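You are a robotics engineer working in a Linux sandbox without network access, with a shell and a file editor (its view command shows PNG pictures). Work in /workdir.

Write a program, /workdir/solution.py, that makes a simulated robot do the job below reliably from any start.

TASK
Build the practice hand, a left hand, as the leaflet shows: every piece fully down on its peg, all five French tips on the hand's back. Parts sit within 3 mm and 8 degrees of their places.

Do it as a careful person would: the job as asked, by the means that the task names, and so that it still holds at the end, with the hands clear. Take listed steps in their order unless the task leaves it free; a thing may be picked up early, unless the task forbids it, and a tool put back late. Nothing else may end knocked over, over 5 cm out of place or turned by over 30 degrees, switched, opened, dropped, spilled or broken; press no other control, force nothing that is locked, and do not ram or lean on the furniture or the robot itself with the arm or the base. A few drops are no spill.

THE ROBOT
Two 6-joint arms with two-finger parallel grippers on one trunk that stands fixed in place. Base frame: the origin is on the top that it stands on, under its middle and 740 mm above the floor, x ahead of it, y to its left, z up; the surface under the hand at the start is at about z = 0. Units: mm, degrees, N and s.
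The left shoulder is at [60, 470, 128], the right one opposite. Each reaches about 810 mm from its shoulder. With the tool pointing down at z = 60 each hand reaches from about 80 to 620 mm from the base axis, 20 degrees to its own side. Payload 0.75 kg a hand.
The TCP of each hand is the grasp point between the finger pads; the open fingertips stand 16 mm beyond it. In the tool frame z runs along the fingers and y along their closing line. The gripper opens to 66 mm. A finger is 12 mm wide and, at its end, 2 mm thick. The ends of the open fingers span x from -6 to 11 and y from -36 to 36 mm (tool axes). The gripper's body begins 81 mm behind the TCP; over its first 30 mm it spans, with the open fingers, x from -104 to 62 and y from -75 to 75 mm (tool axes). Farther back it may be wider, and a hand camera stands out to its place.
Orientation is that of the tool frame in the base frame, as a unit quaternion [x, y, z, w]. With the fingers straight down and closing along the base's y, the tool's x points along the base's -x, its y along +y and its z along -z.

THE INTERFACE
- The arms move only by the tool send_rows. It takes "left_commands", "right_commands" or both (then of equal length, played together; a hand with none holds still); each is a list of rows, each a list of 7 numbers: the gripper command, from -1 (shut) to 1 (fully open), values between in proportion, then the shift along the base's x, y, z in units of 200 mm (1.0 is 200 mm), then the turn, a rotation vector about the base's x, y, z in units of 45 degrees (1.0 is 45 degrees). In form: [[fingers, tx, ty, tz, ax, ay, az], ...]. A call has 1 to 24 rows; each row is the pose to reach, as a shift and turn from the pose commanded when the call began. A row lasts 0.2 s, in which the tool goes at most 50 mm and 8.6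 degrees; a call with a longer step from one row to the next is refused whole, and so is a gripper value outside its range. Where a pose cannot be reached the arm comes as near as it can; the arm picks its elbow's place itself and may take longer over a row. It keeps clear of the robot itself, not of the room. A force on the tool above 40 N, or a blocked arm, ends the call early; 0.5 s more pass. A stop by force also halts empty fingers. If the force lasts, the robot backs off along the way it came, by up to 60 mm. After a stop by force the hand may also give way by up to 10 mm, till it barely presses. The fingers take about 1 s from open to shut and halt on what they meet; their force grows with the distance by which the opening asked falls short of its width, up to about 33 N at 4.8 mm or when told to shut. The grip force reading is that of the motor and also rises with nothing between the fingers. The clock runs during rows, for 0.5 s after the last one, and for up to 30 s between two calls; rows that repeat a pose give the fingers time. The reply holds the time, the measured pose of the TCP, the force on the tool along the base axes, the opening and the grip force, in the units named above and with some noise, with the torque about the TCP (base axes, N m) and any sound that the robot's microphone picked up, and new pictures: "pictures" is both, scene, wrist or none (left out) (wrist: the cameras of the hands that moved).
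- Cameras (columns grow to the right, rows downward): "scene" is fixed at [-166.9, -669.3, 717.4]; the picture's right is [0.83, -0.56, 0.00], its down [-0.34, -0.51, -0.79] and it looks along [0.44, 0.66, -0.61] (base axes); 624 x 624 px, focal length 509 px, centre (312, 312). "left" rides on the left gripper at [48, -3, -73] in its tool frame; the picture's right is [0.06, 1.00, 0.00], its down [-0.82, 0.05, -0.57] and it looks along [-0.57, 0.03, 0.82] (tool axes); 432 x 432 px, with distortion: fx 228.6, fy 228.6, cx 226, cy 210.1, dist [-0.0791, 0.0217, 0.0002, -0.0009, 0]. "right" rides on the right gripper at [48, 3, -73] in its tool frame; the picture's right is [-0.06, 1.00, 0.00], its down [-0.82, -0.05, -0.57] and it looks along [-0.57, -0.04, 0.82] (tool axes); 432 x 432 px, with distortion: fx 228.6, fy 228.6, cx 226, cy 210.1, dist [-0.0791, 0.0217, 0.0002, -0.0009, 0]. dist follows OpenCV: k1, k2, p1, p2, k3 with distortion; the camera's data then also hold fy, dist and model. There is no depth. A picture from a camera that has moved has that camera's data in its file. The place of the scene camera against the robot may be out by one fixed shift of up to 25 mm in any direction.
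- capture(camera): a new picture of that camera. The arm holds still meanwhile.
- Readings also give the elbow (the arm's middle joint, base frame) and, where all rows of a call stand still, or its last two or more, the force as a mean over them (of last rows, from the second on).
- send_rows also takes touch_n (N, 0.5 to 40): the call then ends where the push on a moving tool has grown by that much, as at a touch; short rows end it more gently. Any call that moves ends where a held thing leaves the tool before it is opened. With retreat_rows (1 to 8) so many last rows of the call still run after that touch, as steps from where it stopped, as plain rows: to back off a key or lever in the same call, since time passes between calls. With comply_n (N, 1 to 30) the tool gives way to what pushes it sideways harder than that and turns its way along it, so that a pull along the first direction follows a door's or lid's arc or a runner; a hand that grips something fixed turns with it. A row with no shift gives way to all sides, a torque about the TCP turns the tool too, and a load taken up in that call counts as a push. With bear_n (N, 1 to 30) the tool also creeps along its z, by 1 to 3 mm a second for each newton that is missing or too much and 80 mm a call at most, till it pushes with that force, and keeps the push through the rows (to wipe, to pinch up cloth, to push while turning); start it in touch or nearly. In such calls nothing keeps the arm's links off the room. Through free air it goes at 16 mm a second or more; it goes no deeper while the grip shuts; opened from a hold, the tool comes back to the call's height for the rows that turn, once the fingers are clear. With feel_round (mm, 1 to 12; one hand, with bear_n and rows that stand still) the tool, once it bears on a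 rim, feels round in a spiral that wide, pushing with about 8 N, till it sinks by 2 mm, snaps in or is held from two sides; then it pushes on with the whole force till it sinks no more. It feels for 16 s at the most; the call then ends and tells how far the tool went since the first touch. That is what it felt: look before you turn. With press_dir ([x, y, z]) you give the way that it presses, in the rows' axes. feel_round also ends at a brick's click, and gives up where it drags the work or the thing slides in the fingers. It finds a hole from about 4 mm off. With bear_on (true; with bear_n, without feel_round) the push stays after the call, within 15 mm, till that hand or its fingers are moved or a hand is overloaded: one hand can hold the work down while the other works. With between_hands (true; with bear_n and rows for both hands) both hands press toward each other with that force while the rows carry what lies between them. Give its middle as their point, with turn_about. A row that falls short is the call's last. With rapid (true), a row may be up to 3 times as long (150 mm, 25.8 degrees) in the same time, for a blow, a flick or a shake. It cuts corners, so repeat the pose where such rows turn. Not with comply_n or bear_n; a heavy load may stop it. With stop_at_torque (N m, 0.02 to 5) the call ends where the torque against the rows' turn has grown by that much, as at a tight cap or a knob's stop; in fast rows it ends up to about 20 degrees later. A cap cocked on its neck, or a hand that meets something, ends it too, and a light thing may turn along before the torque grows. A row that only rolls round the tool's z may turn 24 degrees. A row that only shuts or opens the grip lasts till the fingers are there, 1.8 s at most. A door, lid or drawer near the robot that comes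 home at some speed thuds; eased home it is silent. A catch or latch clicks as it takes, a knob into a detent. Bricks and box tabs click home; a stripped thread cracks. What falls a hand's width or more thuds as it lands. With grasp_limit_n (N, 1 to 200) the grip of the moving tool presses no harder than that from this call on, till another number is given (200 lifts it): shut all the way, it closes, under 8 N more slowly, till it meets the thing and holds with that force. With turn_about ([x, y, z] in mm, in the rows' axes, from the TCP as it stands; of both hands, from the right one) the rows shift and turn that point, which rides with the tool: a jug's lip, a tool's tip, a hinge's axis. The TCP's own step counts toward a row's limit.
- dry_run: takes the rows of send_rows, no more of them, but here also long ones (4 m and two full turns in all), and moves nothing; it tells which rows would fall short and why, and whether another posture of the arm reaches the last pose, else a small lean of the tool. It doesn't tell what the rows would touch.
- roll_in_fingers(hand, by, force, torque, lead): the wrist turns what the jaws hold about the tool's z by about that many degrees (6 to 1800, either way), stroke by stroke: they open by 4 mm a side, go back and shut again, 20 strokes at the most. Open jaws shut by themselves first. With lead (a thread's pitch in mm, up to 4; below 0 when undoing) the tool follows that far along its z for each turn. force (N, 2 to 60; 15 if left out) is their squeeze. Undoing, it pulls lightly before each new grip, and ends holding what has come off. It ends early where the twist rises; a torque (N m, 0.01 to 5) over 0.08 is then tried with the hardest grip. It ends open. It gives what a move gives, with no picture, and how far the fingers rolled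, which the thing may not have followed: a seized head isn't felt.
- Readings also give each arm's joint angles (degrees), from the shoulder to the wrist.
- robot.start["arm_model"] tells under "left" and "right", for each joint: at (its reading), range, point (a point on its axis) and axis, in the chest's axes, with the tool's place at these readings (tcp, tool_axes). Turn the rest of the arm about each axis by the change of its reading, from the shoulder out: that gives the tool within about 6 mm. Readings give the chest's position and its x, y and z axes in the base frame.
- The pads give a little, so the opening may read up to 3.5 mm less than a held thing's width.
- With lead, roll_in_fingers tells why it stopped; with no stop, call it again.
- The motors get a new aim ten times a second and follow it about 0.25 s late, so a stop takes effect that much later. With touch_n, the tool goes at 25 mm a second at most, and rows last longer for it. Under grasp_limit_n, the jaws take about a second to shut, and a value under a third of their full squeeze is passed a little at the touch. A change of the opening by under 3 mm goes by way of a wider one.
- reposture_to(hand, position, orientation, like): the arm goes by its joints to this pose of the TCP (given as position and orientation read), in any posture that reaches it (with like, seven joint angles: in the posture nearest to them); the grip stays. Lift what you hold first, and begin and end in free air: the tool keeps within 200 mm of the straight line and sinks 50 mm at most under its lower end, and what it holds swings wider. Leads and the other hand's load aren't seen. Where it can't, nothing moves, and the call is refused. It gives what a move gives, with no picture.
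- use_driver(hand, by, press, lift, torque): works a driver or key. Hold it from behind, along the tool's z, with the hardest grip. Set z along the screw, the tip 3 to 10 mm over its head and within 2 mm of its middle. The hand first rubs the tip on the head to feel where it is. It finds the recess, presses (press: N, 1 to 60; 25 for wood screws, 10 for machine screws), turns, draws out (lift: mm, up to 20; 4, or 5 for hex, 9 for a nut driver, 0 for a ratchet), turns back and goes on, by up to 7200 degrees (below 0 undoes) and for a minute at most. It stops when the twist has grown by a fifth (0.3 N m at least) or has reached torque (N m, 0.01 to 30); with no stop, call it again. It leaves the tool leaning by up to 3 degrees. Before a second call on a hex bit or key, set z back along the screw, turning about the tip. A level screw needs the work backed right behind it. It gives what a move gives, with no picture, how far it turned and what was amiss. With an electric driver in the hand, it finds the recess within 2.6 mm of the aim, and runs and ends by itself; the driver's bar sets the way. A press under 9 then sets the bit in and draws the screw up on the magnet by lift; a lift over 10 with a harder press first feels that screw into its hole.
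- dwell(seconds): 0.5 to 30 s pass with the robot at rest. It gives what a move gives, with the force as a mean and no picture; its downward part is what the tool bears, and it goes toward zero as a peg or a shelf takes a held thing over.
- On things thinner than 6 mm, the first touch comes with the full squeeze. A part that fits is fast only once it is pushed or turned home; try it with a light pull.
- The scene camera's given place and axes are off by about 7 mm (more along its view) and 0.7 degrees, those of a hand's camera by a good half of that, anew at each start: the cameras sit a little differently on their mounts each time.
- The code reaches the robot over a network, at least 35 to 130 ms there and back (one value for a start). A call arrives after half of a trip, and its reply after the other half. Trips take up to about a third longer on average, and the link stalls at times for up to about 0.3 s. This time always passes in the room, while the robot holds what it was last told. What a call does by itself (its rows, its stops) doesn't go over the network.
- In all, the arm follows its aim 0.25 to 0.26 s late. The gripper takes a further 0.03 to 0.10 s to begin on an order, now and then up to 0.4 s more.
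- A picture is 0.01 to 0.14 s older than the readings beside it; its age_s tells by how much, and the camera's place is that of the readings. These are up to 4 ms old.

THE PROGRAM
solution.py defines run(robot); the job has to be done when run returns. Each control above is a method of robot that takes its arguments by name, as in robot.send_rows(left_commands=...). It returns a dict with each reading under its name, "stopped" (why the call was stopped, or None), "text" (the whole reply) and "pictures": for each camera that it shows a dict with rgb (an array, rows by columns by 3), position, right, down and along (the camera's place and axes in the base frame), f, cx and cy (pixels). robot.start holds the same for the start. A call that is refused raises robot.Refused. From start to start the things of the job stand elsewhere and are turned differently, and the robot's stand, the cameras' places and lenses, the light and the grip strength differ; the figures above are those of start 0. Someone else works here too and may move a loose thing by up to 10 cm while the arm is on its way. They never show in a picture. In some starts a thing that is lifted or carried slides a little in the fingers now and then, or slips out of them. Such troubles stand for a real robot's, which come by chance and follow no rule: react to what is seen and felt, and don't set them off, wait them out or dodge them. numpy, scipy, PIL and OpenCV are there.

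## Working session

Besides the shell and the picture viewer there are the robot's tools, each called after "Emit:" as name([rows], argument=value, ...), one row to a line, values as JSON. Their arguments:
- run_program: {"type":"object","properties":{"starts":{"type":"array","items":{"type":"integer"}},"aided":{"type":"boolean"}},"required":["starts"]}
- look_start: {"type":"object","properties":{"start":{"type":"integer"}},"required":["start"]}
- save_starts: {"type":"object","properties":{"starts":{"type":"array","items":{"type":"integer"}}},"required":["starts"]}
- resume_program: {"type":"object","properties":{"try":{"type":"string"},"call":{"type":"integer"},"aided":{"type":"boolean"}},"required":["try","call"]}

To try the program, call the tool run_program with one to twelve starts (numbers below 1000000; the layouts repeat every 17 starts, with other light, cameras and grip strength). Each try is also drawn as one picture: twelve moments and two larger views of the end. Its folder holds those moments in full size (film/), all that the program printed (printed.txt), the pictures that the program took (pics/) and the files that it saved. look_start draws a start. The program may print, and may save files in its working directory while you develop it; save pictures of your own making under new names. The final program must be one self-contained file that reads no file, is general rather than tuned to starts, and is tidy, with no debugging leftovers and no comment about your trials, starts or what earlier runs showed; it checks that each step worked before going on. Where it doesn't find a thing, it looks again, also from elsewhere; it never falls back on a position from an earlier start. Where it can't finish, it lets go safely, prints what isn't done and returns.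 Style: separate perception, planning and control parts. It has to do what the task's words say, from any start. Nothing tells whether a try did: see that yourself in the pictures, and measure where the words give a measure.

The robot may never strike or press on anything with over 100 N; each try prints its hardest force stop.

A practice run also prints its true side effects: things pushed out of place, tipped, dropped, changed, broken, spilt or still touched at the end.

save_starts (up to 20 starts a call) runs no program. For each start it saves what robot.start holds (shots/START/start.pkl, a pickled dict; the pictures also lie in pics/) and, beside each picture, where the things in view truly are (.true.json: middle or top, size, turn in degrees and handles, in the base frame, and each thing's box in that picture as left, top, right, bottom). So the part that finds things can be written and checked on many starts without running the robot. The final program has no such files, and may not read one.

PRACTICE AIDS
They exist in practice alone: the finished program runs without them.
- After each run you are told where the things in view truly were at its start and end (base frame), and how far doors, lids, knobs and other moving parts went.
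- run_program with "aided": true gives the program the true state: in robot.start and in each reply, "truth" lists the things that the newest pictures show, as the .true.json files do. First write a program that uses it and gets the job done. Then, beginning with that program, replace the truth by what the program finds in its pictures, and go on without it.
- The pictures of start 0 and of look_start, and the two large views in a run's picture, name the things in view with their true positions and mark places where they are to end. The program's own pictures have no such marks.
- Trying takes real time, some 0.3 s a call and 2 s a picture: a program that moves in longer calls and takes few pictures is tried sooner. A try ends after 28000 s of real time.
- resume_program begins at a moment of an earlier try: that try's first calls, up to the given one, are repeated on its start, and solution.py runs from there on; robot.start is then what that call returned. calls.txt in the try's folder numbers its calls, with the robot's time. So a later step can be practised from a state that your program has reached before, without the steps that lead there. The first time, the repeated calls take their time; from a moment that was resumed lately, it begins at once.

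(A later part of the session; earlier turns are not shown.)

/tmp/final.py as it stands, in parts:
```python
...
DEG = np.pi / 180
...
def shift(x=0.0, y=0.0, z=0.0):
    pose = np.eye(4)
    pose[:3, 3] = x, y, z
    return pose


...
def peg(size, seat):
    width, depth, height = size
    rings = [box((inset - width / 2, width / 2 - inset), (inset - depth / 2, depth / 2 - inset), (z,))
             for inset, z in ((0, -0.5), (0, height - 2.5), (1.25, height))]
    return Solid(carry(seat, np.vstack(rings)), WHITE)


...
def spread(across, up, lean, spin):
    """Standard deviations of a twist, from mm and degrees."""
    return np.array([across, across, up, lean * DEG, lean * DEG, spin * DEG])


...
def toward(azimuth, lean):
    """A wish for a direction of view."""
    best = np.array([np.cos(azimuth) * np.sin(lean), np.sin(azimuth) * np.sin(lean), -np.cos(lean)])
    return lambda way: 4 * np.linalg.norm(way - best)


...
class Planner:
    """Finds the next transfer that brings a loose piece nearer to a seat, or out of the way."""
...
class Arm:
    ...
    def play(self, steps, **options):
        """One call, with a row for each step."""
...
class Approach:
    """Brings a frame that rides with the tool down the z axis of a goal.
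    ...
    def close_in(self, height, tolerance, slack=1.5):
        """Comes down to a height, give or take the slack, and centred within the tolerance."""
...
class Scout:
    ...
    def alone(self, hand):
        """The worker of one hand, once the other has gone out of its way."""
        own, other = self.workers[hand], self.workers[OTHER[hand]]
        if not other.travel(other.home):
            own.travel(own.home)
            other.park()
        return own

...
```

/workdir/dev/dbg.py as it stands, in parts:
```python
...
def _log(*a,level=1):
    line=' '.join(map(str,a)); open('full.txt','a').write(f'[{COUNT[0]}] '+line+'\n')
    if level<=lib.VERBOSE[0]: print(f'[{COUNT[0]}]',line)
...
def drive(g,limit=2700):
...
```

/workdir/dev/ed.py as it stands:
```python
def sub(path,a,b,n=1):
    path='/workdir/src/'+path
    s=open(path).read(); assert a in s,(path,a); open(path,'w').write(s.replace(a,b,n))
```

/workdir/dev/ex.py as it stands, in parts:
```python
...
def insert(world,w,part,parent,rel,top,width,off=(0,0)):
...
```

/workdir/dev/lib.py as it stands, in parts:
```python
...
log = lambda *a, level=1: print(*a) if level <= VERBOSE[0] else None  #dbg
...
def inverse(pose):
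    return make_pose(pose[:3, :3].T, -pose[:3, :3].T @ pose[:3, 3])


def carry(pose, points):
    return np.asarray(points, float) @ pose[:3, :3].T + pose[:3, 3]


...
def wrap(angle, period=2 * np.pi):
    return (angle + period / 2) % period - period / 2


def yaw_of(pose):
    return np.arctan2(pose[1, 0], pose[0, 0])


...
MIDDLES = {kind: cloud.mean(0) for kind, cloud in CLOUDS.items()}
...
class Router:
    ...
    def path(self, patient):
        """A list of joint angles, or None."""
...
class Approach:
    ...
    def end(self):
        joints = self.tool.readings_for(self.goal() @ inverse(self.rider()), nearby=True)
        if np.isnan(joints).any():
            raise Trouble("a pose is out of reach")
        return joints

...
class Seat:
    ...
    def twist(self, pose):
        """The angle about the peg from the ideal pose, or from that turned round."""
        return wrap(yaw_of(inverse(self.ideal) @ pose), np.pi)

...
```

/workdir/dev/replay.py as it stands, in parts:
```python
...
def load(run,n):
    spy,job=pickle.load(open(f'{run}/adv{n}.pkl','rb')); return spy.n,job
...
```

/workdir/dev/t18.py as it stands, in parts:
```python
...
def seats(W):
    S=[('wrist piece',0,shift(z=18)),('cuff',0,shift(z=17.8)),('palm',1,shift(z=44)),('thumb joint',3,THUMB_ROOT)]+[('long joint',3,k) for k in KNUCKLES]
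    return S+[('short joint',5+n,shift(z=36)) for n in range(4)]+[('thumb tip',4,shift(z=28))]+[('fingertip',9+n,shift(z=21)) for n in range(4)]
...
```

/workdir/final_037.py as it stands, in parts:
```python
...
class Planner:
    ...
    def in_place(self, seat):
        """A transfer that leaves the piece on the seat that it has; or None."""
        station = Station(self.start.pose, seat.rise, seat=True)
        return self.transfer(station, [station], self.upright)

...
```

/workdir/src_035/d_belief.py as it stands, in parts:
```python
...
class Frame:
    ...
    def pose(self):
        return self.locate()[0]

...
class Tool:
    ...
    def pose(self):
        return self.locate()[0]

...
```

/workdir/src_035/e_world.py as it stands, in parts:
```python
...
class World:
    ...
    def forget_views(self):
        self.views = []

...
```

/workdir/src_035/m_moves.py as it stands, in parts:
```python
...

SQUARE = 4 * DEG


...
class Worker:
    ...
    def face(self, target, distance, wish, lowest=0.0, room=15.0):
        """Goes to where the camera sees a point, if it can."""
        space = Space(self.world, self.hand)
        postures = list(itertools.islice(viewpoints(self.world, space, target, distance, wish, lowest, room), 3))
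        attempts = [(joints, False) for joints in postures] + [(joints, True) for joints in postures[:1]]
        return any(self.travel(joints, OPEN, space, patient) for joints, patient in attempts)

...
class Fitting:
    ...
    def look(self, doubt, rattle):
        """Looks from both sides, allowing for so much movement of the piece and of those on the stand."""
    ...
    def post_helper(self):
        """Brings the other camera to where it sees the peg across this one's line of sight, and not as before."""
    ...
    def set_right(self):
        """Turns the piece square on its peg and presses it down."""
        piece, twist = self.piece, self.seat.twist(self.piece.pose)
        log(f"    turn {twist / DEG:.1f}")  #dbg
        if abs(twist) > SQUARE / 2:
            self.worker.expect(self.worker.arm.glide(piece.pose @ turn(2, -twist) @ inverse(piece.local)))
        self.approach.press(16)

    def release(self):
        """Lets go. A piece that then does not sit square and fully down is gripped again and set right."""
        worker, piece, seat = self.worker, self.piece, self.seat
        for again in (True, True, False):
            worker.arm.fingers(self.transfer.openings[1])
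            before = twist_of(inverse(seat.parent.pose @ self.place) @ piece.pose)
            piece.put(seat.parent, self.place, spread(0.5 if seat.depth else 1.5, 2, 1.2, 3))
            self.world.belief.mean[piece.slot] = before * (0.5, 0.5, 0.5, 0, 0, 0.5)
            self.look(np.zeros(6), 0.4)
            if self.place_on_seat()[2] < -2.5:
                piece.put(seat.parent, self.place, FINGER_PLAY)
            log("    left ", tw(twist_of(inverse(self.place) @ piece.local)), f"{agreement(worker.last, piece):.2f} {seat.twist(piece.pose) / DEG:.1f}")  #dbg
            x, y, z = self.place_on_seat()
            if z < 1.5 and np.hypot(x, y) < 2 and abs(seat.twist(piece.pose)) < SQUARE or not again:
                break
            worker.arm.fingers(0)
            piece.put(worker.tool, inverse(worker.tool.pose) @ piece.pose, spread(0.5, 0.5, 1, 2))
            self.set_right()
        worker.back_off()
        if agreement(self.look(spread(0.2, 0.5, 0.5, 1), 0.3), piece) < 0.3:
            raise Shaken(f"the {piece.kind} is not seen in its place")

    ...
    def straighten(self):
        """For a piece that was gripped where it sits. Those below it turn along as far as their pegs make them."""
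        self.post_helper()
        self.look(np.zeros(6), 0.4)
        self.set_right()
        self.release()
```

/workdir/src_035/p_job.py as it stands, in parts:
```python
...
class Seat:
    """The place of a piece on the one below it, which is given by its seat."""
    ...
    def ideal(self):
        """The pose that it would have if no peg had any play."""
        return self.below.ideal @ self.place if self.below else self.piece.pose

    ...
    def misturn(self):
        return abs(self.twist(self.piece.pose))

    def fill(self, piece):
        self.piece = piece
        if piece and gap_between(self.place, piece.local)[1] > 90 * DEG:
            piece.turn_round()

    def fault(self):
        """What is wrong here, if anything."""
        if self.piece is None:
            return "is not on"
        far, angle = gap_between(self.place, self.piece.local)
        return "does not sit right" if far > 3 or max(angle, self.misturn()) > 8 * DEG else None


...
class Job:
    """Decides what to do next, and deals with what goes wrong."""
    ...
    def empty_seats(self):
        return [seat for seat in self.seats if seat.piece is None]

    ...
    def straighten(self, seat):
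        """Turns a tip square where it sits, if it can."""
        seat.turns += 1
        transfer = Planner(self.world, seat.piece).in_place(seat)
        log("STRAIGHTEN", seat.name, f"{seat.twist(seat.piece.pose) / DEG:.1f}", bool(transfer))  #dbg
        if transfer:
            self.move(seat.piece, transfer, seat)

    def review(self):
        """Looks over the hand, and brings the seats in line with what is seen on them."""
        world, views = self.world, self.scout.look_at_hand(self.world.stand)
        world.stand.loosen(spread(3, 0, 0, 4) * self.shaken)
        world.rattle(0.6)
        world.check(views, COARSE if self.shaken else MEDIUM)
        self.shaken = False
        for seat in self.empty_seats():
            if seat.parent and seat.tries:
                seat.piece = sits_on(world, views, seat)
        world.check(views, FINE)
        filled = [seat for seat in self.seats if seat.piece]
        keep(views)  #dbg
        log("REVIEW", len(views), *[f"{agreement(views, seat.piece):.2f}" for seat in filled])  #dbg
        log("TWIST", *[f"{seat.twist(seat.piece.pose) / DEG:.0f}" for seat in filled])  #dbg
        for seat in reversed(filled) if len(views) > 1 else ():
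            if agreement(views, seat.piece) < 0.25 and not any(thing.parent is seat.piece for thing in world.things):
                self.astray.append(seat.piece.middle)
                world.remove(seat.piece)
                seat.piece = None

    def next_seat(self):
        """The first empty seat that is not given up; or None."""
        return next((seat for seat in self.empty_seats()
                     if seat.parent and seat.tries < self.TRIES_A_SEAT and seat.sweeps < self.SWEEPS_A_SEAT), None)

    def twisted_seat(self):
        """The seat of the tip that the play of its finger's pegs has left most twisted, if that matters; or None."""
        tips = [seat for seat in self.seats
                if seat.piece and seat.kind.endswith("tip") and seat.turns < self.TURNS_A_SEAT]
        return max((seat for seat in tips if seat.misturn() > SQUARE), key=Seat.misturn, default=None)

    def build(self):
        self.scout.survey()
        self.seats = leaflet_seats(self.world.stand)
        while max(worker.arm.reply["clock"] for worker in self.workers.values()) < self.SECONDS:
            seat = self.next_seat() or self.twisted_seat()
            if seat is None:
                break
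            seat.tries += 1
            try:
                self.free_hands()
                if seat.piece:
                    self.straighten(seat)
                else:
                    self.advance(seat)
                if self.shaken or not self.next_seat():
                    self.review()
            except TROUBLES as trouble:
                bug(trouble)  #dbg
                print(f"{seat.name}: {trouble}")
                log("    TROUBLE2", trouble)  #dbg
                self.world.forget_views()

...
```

```bash
cd /workdir && cat > dev/t91.py <<'E'
import sys; sys.path.insert(0,'/workdir/dev')
from replay import *
for run in sorted(glob.glob('/workdir/runs/031_start*'))+sorted(glob.glob('/workdir/runs/028_start*')):
    out=[]; n=1; last=None
    while os.path.exists(f'{run}/adv{n}.pkl'):
        try: c,job=load(run,n)
        except Exception as e: break
        n+=1; s=job.seats
        if s[2].piece is not None:
            k=sum(x.piece is not None for x in s)
            if k!=last: out.append(f"{np.degrees(wrap(yaw_of(inverse(job.world.stand.pose)@s[2].piece.pose),np.pi)):.1f}")
            last=k
    try:
        spy,job=pickle.load(open(run+'/end.pkl','rb')); s=job.seats
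        dev=[np.linalg.norm(carry(x.piece.pose,MIDDLES[x.kind])-carry(x.ideal,MIDDLES[x.kind])) if x.piece else np.nan for x in s]
        print(run[-12:],' '.join(out),'| end',f"{np.degrees(s[2].twist(s[2].piece.pose)):.1f} stand {np.degrees(yaw_of(job.world.stand.pose)):.1f} thumb tip {dev[12]:.1f} rest {np.nanmax(dev[:12]+dev[13:]):.1f}")
    except Exception as e: print(run[-12:],' '.join(out),e)
E
python dev/t91.py; sed -n 10,60p src/e_world.py; sed -n 95,135p src/i_grasps.py; sed -n 195,260p src/i_grasps.py
```

```text
031_start216 0.1 -0.8 -0.8 -1.0 -1.1 -0.6 -0.8 -0.8 -0.6 0.5 0.5 0.9 0.5 0.6 | end -0.8 stand -89.9 thumb tip 1.7 rest 1.7
031_start217 -0.3 0.1 0.1 0.2 0.0 -0.1 -0.7 -0.7 -0.4 -0.8 0.9 1.0 0.9 | end 0.9 stand -90.6 thumb tip 1.9 rest 1.7
031_start218 -0.0 -0.2 -0.5 -0.4 -0.2 -0.0 -0.1 -0.3 -0.1 0.0 0.2 0.3 0.0 0.2 | end 1.1 stand -89.4 thumb tip 1.0 rest 1.2
031_start219 -1.0 -1.4 -0.9 -0.5 -0.6 -1.2 -1.1 -1.0 -0.8 -0.4 0.2 0.4 0.6 0.4 | end 0.9 stand -90.3 thumb tip 0.8 rest 1.4
031_start220 0.1 0.7 0.3 0.0 1.1 1.2 1.0 1.2 1.3 1.4 1.5 1.5 1.2 1.5 | end 0.4 stand -88.6 thumb tip 0.7 rest 1.2
031_start221 -0.2 -0.4 0.2 0.1 0.3 0.5 0.4 0.1 0.0 0.2 -0.8 -0.7 -0.5 -0.3 | end 0.9 stand -89.8 thumb tip 1.0 rest 1.4
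031_start222 -0.2 -0.5 0.6 0.6 1.1 0.7 0.9 0.4 0.2 0.3 1.3 1.3 1.1 1.0 | end -0.1 stand -89.8 thumb tip 0.4 rest 1.7
031_start223 0.1 0.4 0.1 0.0 0.2 0.5 0.8 0.5 2.7 2.8 2.4 2.7 2.4 1.8 | end 2.1 stand -89.9 thumb tip 2.7 rest 2.1
031_start224 0.0 0.6 -0.2 -0.3 -0.2 -0.2 0.1 0.2 -0.1 0.1 -0.1 -0.3 0.1 0.0 | end -0.1 stand -90.1 thumb tip 0.6 rest 1.2
031_start225 -0.1 1.4 0.3 2.0 1.4 0.7 0.6 0.6 0.6 1.1 1.6 1.4 1.5 2.0 | end 1.2 stand -89.5 thumb tip 1.7 rest 1.4
028_start102  'NoneType' object has no attribute 'pose'
028_start103 -0.0 -0.1 -0.4 -0.4 0.2 -0.6 0.2 -0.4 -0.6 -0.3 -0.1 -0.5 -0.6 | end -0.4 stand -89.5 thumb tip nan rest 1.8
028_start106 0.1 0.1 1.0 2.0 2.1 1.9 2.0 1.9 2.0 1.4 1.5 1.6 1.5 1.6 | end 1.4 stand -89.1 thumb tip 1.9 rest 1.7
028_start107 0.6 0.2 0.5 0.5 1.9 1.5 1.4 1.5 1.1 0.9 1.5 2.1 1.9 1.3 | end 1.8 stand -88.8 thumb tip 2.1 rest 1.7
028_start109 0.3 -0.1 -0.3 -0.4 0.1 -0.3 -0.0 -0.1 0.0 -0.0 -0.2 -0.2 -0.2 -0.0 | end -0.2 stand -89.9 thumb tip 0.5 rest 1.1
028_start110 0.6 0.6 0.7 0.5 0.3 0.1 0.2 -0.1 0.1 0.1 1.8 2.0 2.0 1.6 | end 1.6 stand -89.6 thumb tip 2.3 rest 1.9
028_start111 0.3 1.3 0.6 0.5 0.5 -1.8 -1.7 -1.2 -1.3 -0.9 -0.2 -0.1 0.2 0.8 | end 0.5 stand -90.8 thumb tip 0.7 rest 2.4
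028_start112 0.1 0.3 -0.7 -0.9 -0.6 -1.0 -1.0 -1.1 -0.8 -0.5 -0.9 -0.6 -0.9 | end -0.6 stand -89.9 thumb tip nan rest 1.5
028_start113 0.3 -0.5 -0.3 -0.6 2.3 0.2 -0.2 -0.2 0.2 0.5 -0.1 -0.6 -0.2 -0.1 | end 0.3 stand -89.7 thumb tip 0.4 rest 1.6
028_start114 0.2 -1.5 -2.7 -2.4 -2.1 -1.9 -1.7 -2.0 -1.8 -1.7 -1.0 -0.7 -0.7 -0.7 | end -0.5 stand -91.1 thumb tip 0.9 rest 0.9
028_start115 0.0 0.7 0.1 0.0 0.1 1.1 1.2 1.3 1.3 1.1 1.1 1.2 1.5 1.7 | end 1.1 stand -89.9 thumb tip 1.8 rest 1.4
028_start118 -0.1 -0.3 -1.2 -0.9 -1.0 -0.7 -0.6 -0.9 -0.8 -0.2 0.7 1.0 0.8 1.1 | end 0.8 stand -90.0 thumb tip 0.8 rest 1.4
def read_joints(reply, hand):
    return np.delete(reply[hand + "_joint angles"], 2) * DEG


COARSE = ((40, 16), (30, 10), (20, 6), (12, 3), (7, 1.5), (4, 0.8), (3, 0.5))
MEDIUM = ((12, 5), (8, 2.5), (5, 1.2), (3, 0.6), (2, 0.5))
FINE = ((5, 2), (3, 1), (2, 0.5), (2, 0.5))
FINGER_PLAY = spread(0.3, 0.25, 0.7, 2.5)
PLAYS = {"wrist piece": spread(0.3, 0.15, 0.25, 1.3), "palm": spread(0.3, 0.15, 0.25, 1.3),
         "cuff": spread(1.5, 0.4, 1, 3)}


class World:
    """What is believed of the robot and of the things, and how pictures correct it."""

    def __init__(self, start):
        self.belief = Belief()
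        self.tools = {hand: Tool(self.belief, hand, read_joints(start, hand), start[hand + "_gripper_width"])
                      for hand in HANDS}
        shots = start["pictures"]
        self.cameras = {"scene": Frame(self.belief, None, shot_pose(shots["scene"]), spread(17, 20, 0.7, 0.7))}
        for hand in HANDS:
            mount = inverse(read_pose(start, hand)) @ shot_pose(shots[hand])
            self.cameras[hand] = Frame(self.belief, self.tools[hand], mount, spread(4, 5, 0.35, 0.35))
        self.balance = {name: white_balance([shot["rgb"]]) for name, shot in shots.items()}
        self.things, self.views, self.old_stances = [], [], []
        self.setbacks = {hand: [] for hand in HANDS}
        self.board = self.stand = self.leaflet = None
        self.clutter = np.zeros((0, 4))

    def add(self, kind, parent, pose, deviations):
        self.things.append(Thing(self.belief, kind, parent, pose, deviations))
        return self.things[-1]

    def remove(self, thing):
        self.things.remove(thing)
        self.belief.release(thing.slot)

    def loose(self):
        return [thing for thing in self.things if thing.kind in NEEDED and not thing.parent]

    def rattle(self, share):
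        """Allows for the stand sliding, and the pieces on it moving by a share of their play."""
        self.stand.loosen(share * spread(0.3, 0, 0, 0.5))
        for thing in self.things:
            if thing.kind in NEEDED and isinstance(thing.parent, Thing):
                thing.rattle(PLAYS.get(thing.kind, FINGER_PLAY), share)

    def open_table(self, points):
        """Whether points lie on the table, and not under the leaflet, on an arm's foot or on a cloth."""
        x, y, _ = np.moveaxis(carry(inverse(self.leaflet), points), -1, 0)
    near = np.linalg.norm(relative[:, :3, 3], axis=1) < 20
    return near & (np.trace(relative, axis1=1, axis2=2) > 2 + 2 * np.cos(20 * DEG))


class Station:
    """A pose at which a piece is taken up or put down, with the way straight up from it."""

    def __init__(self, pose, rise=25.0, seat=False):
        self.pose, self.seat, self.known = pose, seat, {}
        self.way = [pose @ shift(z=rise) if seat else shift(z=rise) @ pose]

    def tool_poses(self, grip):
        """Where the tool is when drawn back from a grasp here, in that grasp, and on the way up."""
        return [self.pose @ grip @ shift(z=-BACK)] + [pose @ grip for pose in (self.pose, *self.way)]

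    def strains(self, space, grasps):
        """How hard the arm finds each grasp here, and harder where it has failed before; inf where it cannot reach."""
        if (space, *grasps) not in self.known:
            poses = np.array([grasp.pose for grasp in grasps])
            joints = space.tool.rough_readings(np.array(self.tool_poses(poses)))
            good = in_range(joints).all(0) & (abs(np.diff(joints, axis=0)).max((0, 2)) < 45 * DEG)
            unsteady = (5 if self.seat else 2) * np.maximum(0, 55 * DEG - joints[1, :, 4])
            failed = sum(1.5 * alike(self.pose @ poses, pose) for pose in space.setbacks)
            costs = strain(joints).max(0) + cramp(space.hand, self.pose @ poses) + unsteady + failed
            self.known[(space, *grasps)] = np.where(good, costs, np.inf)
        return self.known[(space, *grasps)]

    def opening(self, space, grasp):
        """The widest opening of the jaws that leaves room here, and how much; or None."""
        if (space.hand, grasp) not in self.known:
            self.known[space.hand, grasp] = None
            back, at, *way = map(space.tool.readings_for, self.tool_poses(grasp.pose))
            rooms = {opening: min(space.room(joints, opening) for joints in (at, (at + back) / 2, back))
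                     for opening in grasp.openings}
            opening = max(rooms, key=lambda width: min(rooms[width], (width - grasp.width) / 2))
            lifts = [(joints, grasp.load) for joints in way] + [((at + way[0]) / 2, None)]
            if rooms[opening] > 1.5 and all(space.room(joints, grasp.width, load) > 1 for joints, load in lifts):
                self.known[space.hand, grasp] = opening, min(rooms[opening], (opening - grasp.width) / 2)
        return self.known[space.hand, grasp]


        space, radius = self.spaces["right"], np.abs(CLOUDS[self.kind][:, :2]).max()
        foot = np.abs(CLOUDS[self.kind][CLOUDS[self.kind][:, 2] < 2, :2]).max()
        grid = box(np.arange(-250, 140, 10), np.arange(-320, 321, 10), (0,))
        edge = abs((abs(grid[:, :2]) - np.array(BOARD_SIZE) / 2).max(1))
        studs = cdist(grid[:, :2], np.array(STUDS)[:, :2]).min(1)
        grid = carry(space.board, grid[(edge > foot + 12) & (studs > foot + 14)])
        balls = thinned(space.balls[(space.balls[:, 2] < 120) & (space.balls[:, 2] + space.balls[:, 3] > 14)], 8)
        room = (cdist(grid[:, :2], balls[:, :2]) - balls[:, 3]).min(1) - radius
        grid[:, 2] = space.floor(grid)
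        for ideal in ((210, 0), (260, 190), (260, -190), (170, 80), (170, -80)):
            score = np.linalg.norm(grid[:, :2] - ideal, axis=1) - 2.5 * np.minimum(room, 55) + 1000 * (room < 16)
            yield grid[score.argmin()]

    def stopovers(self, pose):
        """For each free spot, the stations that are this pose turned about the vertical."""
        cloud = CLOUDS[self.kind] @ pose[:3, :3].T
        centred = make_pose(pose[:3, :3], -np.r_[cloud[:, :2].mean(0), cloud[:, 2].min()])
        return [[Station(shift(*spot) @ turn(2, yaw) @ centred) for yaw in np.arange(0, 360, 20) * DEG]
                for spot in self.spots()]

    def rough(self, start, ends, grasps):
        """The cost of the best transfer if nothing were in the way."""
        costs = [grasp.cost for grasp in grasps]
        return min((start.strains(space, grasps) + [end.strains(space, grasps) for end in ends] + costs).min()
                   for space in self.spaces.values())

    def for_standing_up(self, station):
        """The same station, as the start of a transfer that leaves the piece upright."""
        tipped = self.kind == "palm" and not stands(station.pose)
        return Tipping(station.pose, self.world.board.pose) if tipped else station

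    def by_way_of(self, start, grasps, spots, onward_grasps, ends):
        """The cost and the first of the best two transfers that lead to one of the ends."""
        best = (np.inf, None)
        for stations in spots if grasps and onward_grasps else ():
            onward = [self.for_standing_up(station) for station in stations]
            bounds = [self.rough(start, [station], grasps) + self.rough(restart, ends, onward_grasps)
                      for station, restart in zip(stations, onward)]
            for n in np.argsort(bounds)[:6]:
                first = bounds[n] < best[0] - 0.3 and self.transfer(start, [stations[n]], grasps)
                second = first and self.transfer(onward[n], ends, onward_grasps)
                if second and first.cost + second.cost < best[0]:
                    best = first.cost + second.cost, first
        return best

    def to_seat(self, seat):
        """Onto the seat; else to stand on a spot from which it can go there; else to lie where it can be stood up."""
        turns = (0, np.pi) if self.kind in EITHER_WAY else (0,)
        seats = [Station(seat.pose @ turn(2, angle), seat.rise, seat=True) for angle in turns]
        start, grasps, upright = self.start, self.carrying, self.stopovers(np.eye(4))
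        if stands(start.pose):
            direct = self.transfer(start, seats, grasps)
            if direct and direct.cost < 3:
                return direct
            cost, first = self.by_way_of(start, grasps, upright, grasps, seats)
            if direct and direct.cost < cost + 1:
                return direct
            return first or self.transfer(start, sum(upright, []), grasps)
        first = self.by_way_of(self.raising, self.upending, upright, self.upright, seats)[1]
        if not (first and first.cost < 4):
            first = self.transfer(self.raising, sum(upright, []), self.upending)
        if first and first.cost < 4:
            return first
        cost, carried = self.by_way_of(start, grasps, self.stopovers(start.pose), self.upending, sum(upright, [])[::2])
        return first if first and first.cost < cost + 1 else carried
```

```bash
cd /workdir && cat > dev/t92.py <<'E'
import sys; sys.path.insert(0,'/workdir/dev')
from replay import *
for run in sorted(glob.glob('/workdir/runs/031_start*'))+sorted(glob.glob('/workdir/runs/028_start*'))[1:7]:
    out=[]
    for n in (1,2,3,4,8,12,16):
        c,job=load(run,n); w=job.world; out.append(f"{np.degrees(yaw_of(inverse(w.board.pose)@w.stand.pose))+90:5.1f}")
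    spy,job=pickle.load(open(run+'/end.pkl','rb')); s=job.seats; w=job.world
    print(run[-12:],*out,'| end stand',f"{np.degrees(yaw_of(inverse(w.board.pose)@w.stand.pose))+90:.1f} board {np.degrees(yaw_of(w.board.pose)):.1f} palm {np.degrees(yaw_of(s[2].piece.pose))+90:.1f}",w.stand.pose[:2,3].round(1))
E
python dev/t92.py; grep -n -A12 "def rattle\|def loosen" src/d_belief.py; grep -n "stand" src/f_finding.py
```

```text
031_start216   0.4   0.3   0.1   0.1  -0.0   0.1   0.0 | end stand 0.2 board -0.2 palm -0.8 [277.2  -7.8]
031_start217   0.2   0.1   0.0   0.2   0.1  -0.1  -0.1 | end stand -0.3 board -0.3 palm 0.3 [377.8 -11.9]
031_start218   0.3  -0.1  -0.1   0.1   0.1   0.2   0.2 | end stand 0.2 board 0.3 palm 1.7 [273.4  -8.2]
031_start219   0.6   0.4   0.1   0.0  -0.3  -0.8  -0.5 | end stand -0.2 board -0.1 palm 0.7 [273.9  39. ]
031_start220   0.3   0.2   0.1   0.1   0.6   0.8   1.0 | end stand 0.9 board 0.5 palm 1.8 [374.1  -7.4]
031_start221   0.3  -0.0   0.2   0.2  -0.2  -0.2   0.1 | end stand 0.2 board 0.0 palm 1.2 [279.  -10.5]
031_start222   0.1   0.1  -0.0  -0.1   0.1  -0.1   0.0 | end stand 0.1 board 0.1 palm 0.2 [324.2  41.3]
031_start223  -0.2  -0.2  -0.2  -0.2  -0.5  -0.5   0.2 | end stand 0.1 board 0.0 palm 2.2 [381.6  39.3]
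031_start224   0.2   0.2   0.2  -0.0   0.2   0.5   0.5 | end stand 0.0 board -0.1 palm -0.2 [279.7 -10.9]
031_start225  -0.6  -0.3  -0.2  -0.3   0.4   0.6   0.5 | end stand 0.5 board 0.1 palm 1.8 [371.7  -9.7]
028_start103   0.3   0.5   0.2   0.2   0.1   0.3   0.3 | end stand 0.4 board 0.2 palm 0.2 [323.7  41.5]
028_start106  -0.2  -0.2  -0.1   0.0   0.1   0.2   0.5 | end stand 0.8 board 0.1 palm 2.3 [371.7  -9.7]
028_start107   0.8   0.7   0.8   0.5   0.6   0.6   0.5 | end stand 1.1 board 0.1 palm 2.9 [266.1 -10.5]
028_start109   0.5   0.5   0.5   0.2  -0.0   0.0  -0.1 | end stand 0.1 board 0.0 palm -0.1 [278.7  -8.9]
028_start110   0.4   0.4   0.3   0.2   0.4   0.5   0.7 | end stand 0.5 board -0.1 palm 2.0 [373.2  39.8]
028_start111  -0.0   0.2   0.2   0.1   0.4  -0.1  -0.4 | end stand -0.5 board -0.3 palm -0.3 [322.8  -9.5]
87:    def loosen(self, deviations, axes=np.eye(4)):
88-        root = adjoint(axes) * deviations
89-        self.belief.cov[self.slot, self.slot] += root @ root.T
90-
91-    def scale(self, factors):
92-        belief, factors = self.belief, np.broadcast_to(factors, 6)
93-        belief.mean[self.slot] *= factors
94-        belief.cov[self.slot] *= factors[:, None]
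95-        belief.cov[:, self.slot] *= factors
96-
97:    def rattle(self, play, share):
98-        """Lets the pose change by a share of its play about the anchor."""
99-        self.scale(np.sqrt(1 - share ** 2))
100-        self.loosen(share * play)
101-
102-    def turn_round(self):
103-        """Gives the same pose axes that are turned by half a turn about z."""
104-        self.anchor = self.anchor @ turn(2, np.pi)
105-        self.scale((-1, -1, 1, -1, -1, 1))
106-
107-
108-class Stance:
109-    """An arm's readings at one moment, with the part of their error that changes from place to place."""
15:    """Adds the board and the stand where the scene camera shows them."""
27:    world.stand = world.add("stand", world.board, shift(60, 0, BOARD_TOP) @ turn(2, -90 * DEG), spread(8, 0, 0, 4))
142:    """A piece's pose on the floor with its middle over the origin: standing, or lying as the roll says."""
208:    """For each big or each small kind: the best guess that it stands, and the best that it lies either way round."""
```

```bash
cd /workdir && rm -rf src_037 && cp -r src src_037 && python - <<'E'
import sys; sys.path.insert(0,'/workdir/dev')
from ed import sub
sub('e_world.py','share * spread(0.3, 0, 0, 0.5)','share * spread(0.3, 0, 0, 0.15)')
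sub('m_moves.py','''SQUARE = 4 * DEG
''','''SQUARE, IN_LINE = 4 * DEG, 1.6
''')
sub('m_moves.py','''    def release(self):
''','''    def swing_back(self):
        """Brings the gripped piece into the plane of the hand, which turns the palm square on its peg."""
        piece, seat = self.piece, self.seat
        self.look(spread(0.2, 0.2, 0.5, 0.5), 0.6)
        stray = np.clip(seat.stray(), -4, 4)
        log(f"    swing {stray:.1f}")  #dbg
        if abs(stray) > IN_LINE / 2:
            goal = shift(*-stray * seat.ideal[:3, 1]) @ piece.pose
            Approach(self.worker.arm, lambda: piece.local, lambda: goal).close_in(0, 0.6, 1)
            self.look(spread(0.2, 0.2, 0.5, 0.5), 0.8)
            log(f"    swung {seat.stray():.1f}")  #dbg

    def release(self):
''')
sub('m_moves.py','''Those below it turn along as far as their pegs make them."""
        self.post_helper()
        self.look(np.zeros(6), 0.4)
        self.set_right()
''','''Those below it follow as far as their pegs make them."""
        self.post_helper()
        self.look(np.zeros(6), 0.4)
        self.set_right()
        self.swing_back()
''')
sub('p_job.py','''    def fill(self, piece):
''','''    def stray(self):
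        """How far the piece's middle stands out of the plane that the hand would have without play."""
        middle = MIDDLES[self.kind]
        return (carry(inverse(self.ideal) @ self.piece.pose, middle) - middle)[1]

    def crookedness(self):
        """Over 1 if the piece is worth setting straight."""
        return max(self.misturn() / SQUARE, abs(self.stray()) / IN_LINE)

    def fill(self, piece):
''')
sub('p_job.py','''        return "does not sit right" if far > 3 or max(angle, self.misturn()) > 8 * DEG else None
''','''        wrong = max(far, abs(self.stray())) > 3 or max(angle, self.misturn()) > 8 * DEG
        return "does not sit right" if wrong else None
''')
sub('p_job.py','''"""Turns a tip square where it sits, if it can."""''','''"""Sets a tip straight where it sits, if it can."""''')
sub('p_job.py','''f"{seat.twist(seat.piece.pose) / DEG:.1f}", bool(transfer))''','''f"{seat.twist(seat.piece.pose) / DEG:.1f} {seat.stray():.1f}mm", bool(transfer))''')
sub('p_job.py','''    def twisted_seat(self):
        """The seat of the tip that the play of its finger's pegs has left most twisted, if that matters; or None."""''','''    def crooked_seat(self):
        """The seat of the tip that the play of the pegs has left most crooked, if that matters; or None."""''')
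sub('p_job.py','''        return max((seat for seat in tips if seat.misturn() > SQUARE), key=Seat.misturn, default=None)''','''        return max((seat for seat in tips if seat.crookedness() > 1), key=Seat.crookedness, default=None)''')
sub('p_job.py','self.next_seat() or self.twisted_seat()','self.next_seat() or self.crooked_seat()')
sub('p_job.py','''for seat in filled])  #dbg
        for seat in reversed''','''for seat in filled])  #dbg
        log("STRAY", *[f"{seat.stray():.1f}" for seat in filled[12:]])  #dbg
        for seat in reversed''')
E
cat >> dev/dbg.py <<'E'

def stray_test():
    """practice only: swings the thumb out on purpose once, so that the straightening has work; logs true places"""
    rng=np.random.default_rng(int(re.findall(r'\d+',os.getcwd())[-1])); todo=[1]; crooked=Job.crooked_seat; stray=Seat.stray; straighten=Job.straighten; review=Job.review
    Seat.stray=lambda s: stray(s)-getattr(s,'bias',0)
    def crooked2(self):
        seat=crooked(self)
        if seat is None and todo and not self.empty_seats():
            todo.pop(); seat=self.seats[12]; seat.bias=rng.choice([-3.3,3.3]); seat.turns=-1; _log('ONPURPOSE',seat.bias,level=3)
        return seat
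    def straighten2(self,seat):
        try: straighten(self,seat)
        finally: seat.bias=0
    def review2(self):
        review(self)
        if self.empty_seats(): return
        spy=self.scout.robot; T={}
        def note():
            for t in spy.truth or []: T[t['name'],round(t['centre'][1]/12) if 'finger' in t['name'] else 0]=t
        note()
        if ('thumb tip',0) not in T:
            wk=self.scout.alone('right')
            for d in (130,170):
                if ('thumb tip',0) not in T and wk.face(self.seats[12].piece.middle,d,toward(0,55*DEG),100,25): wk.arm.look(); self.world.forget_views(); note()
        X=round((self.world.stand.pose[0,3]-25)/50)*50+25
        _log('TRUE',*[f"{k[0][:7]} {t['centre'][0]-X:.1f}/{(t['yaw']+180)%180-90:.0f}" for k,t in sorted(T.items(),key=lambda e:e[1]['centre'][1]) if k[0] in ('thumb tip','thumb joint','palm piece','fingertip')],'tip',T.get(('thumb tip',0),{}).get('centre'),level=3)
    Job.crooked_seat=crooked2; Job.straighten=straighten2; Job.review=review2
E
bash dev/mk.sh; cat > solution.py <<'E'
import sys; sys.path.insert(0,'/workdir/dev')
from dbg import *
stray_test()
drive(globals(),2900)
E
cat > dev/t93.py <<'E'
import sys; sys.path.insert(0,'/workdir/dev')
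from replay import *
for run in sorted(glob.glob('/workdir/runs/031_start*')):
    spy,job=pickle.load(open(run+'/end.pkl','rb')); s=job.seats
    seat=job.crooked_seat()
    print(run[-3:],[round(float(x.stray()),1) for x in s[12:] if x.piece],seat and seat.name,[x.name for x in s if x.fault()], bool(Planner(job.world,s[12].piece).in_place(s[12])))
E
python dev/t93.py; python dev/final.py /tmp/check.py
```

```text
216 [-1.7, 1.1, -0.4, -0.6, -1.0] thumb tip [] True
217 [1.7, -0.7, -0.5] thumb tip ['middle fingertip', 'index fingertip'] True
218 [1.0, -0.5, -0.3, 0.3, 0.7] None [] True
219 [0.7, -1.1, -0.8, -0.1, 0.4] None [] True
220 [0.7, 0.2, -0.2, 0.3, 0.5] None [] True
221 [0.9, -1.3, -0.7, -0.1, 0.4] None [] True
222 [0.3, 0.2, -0.5, 0.0, 0.5] None [] True
223 [2.6, -1.1, -0.7, 0.8, 2.0] thumb tip [] True
224 [-0.5, 0.8, 0.0, -0.1, -0.0] None [] True
225 [1.7, -0.8, -0.4, 0.3, 1.3] thumb tip [] True
unused ['run']
undefined []
2742 lines; 0 over 120
```

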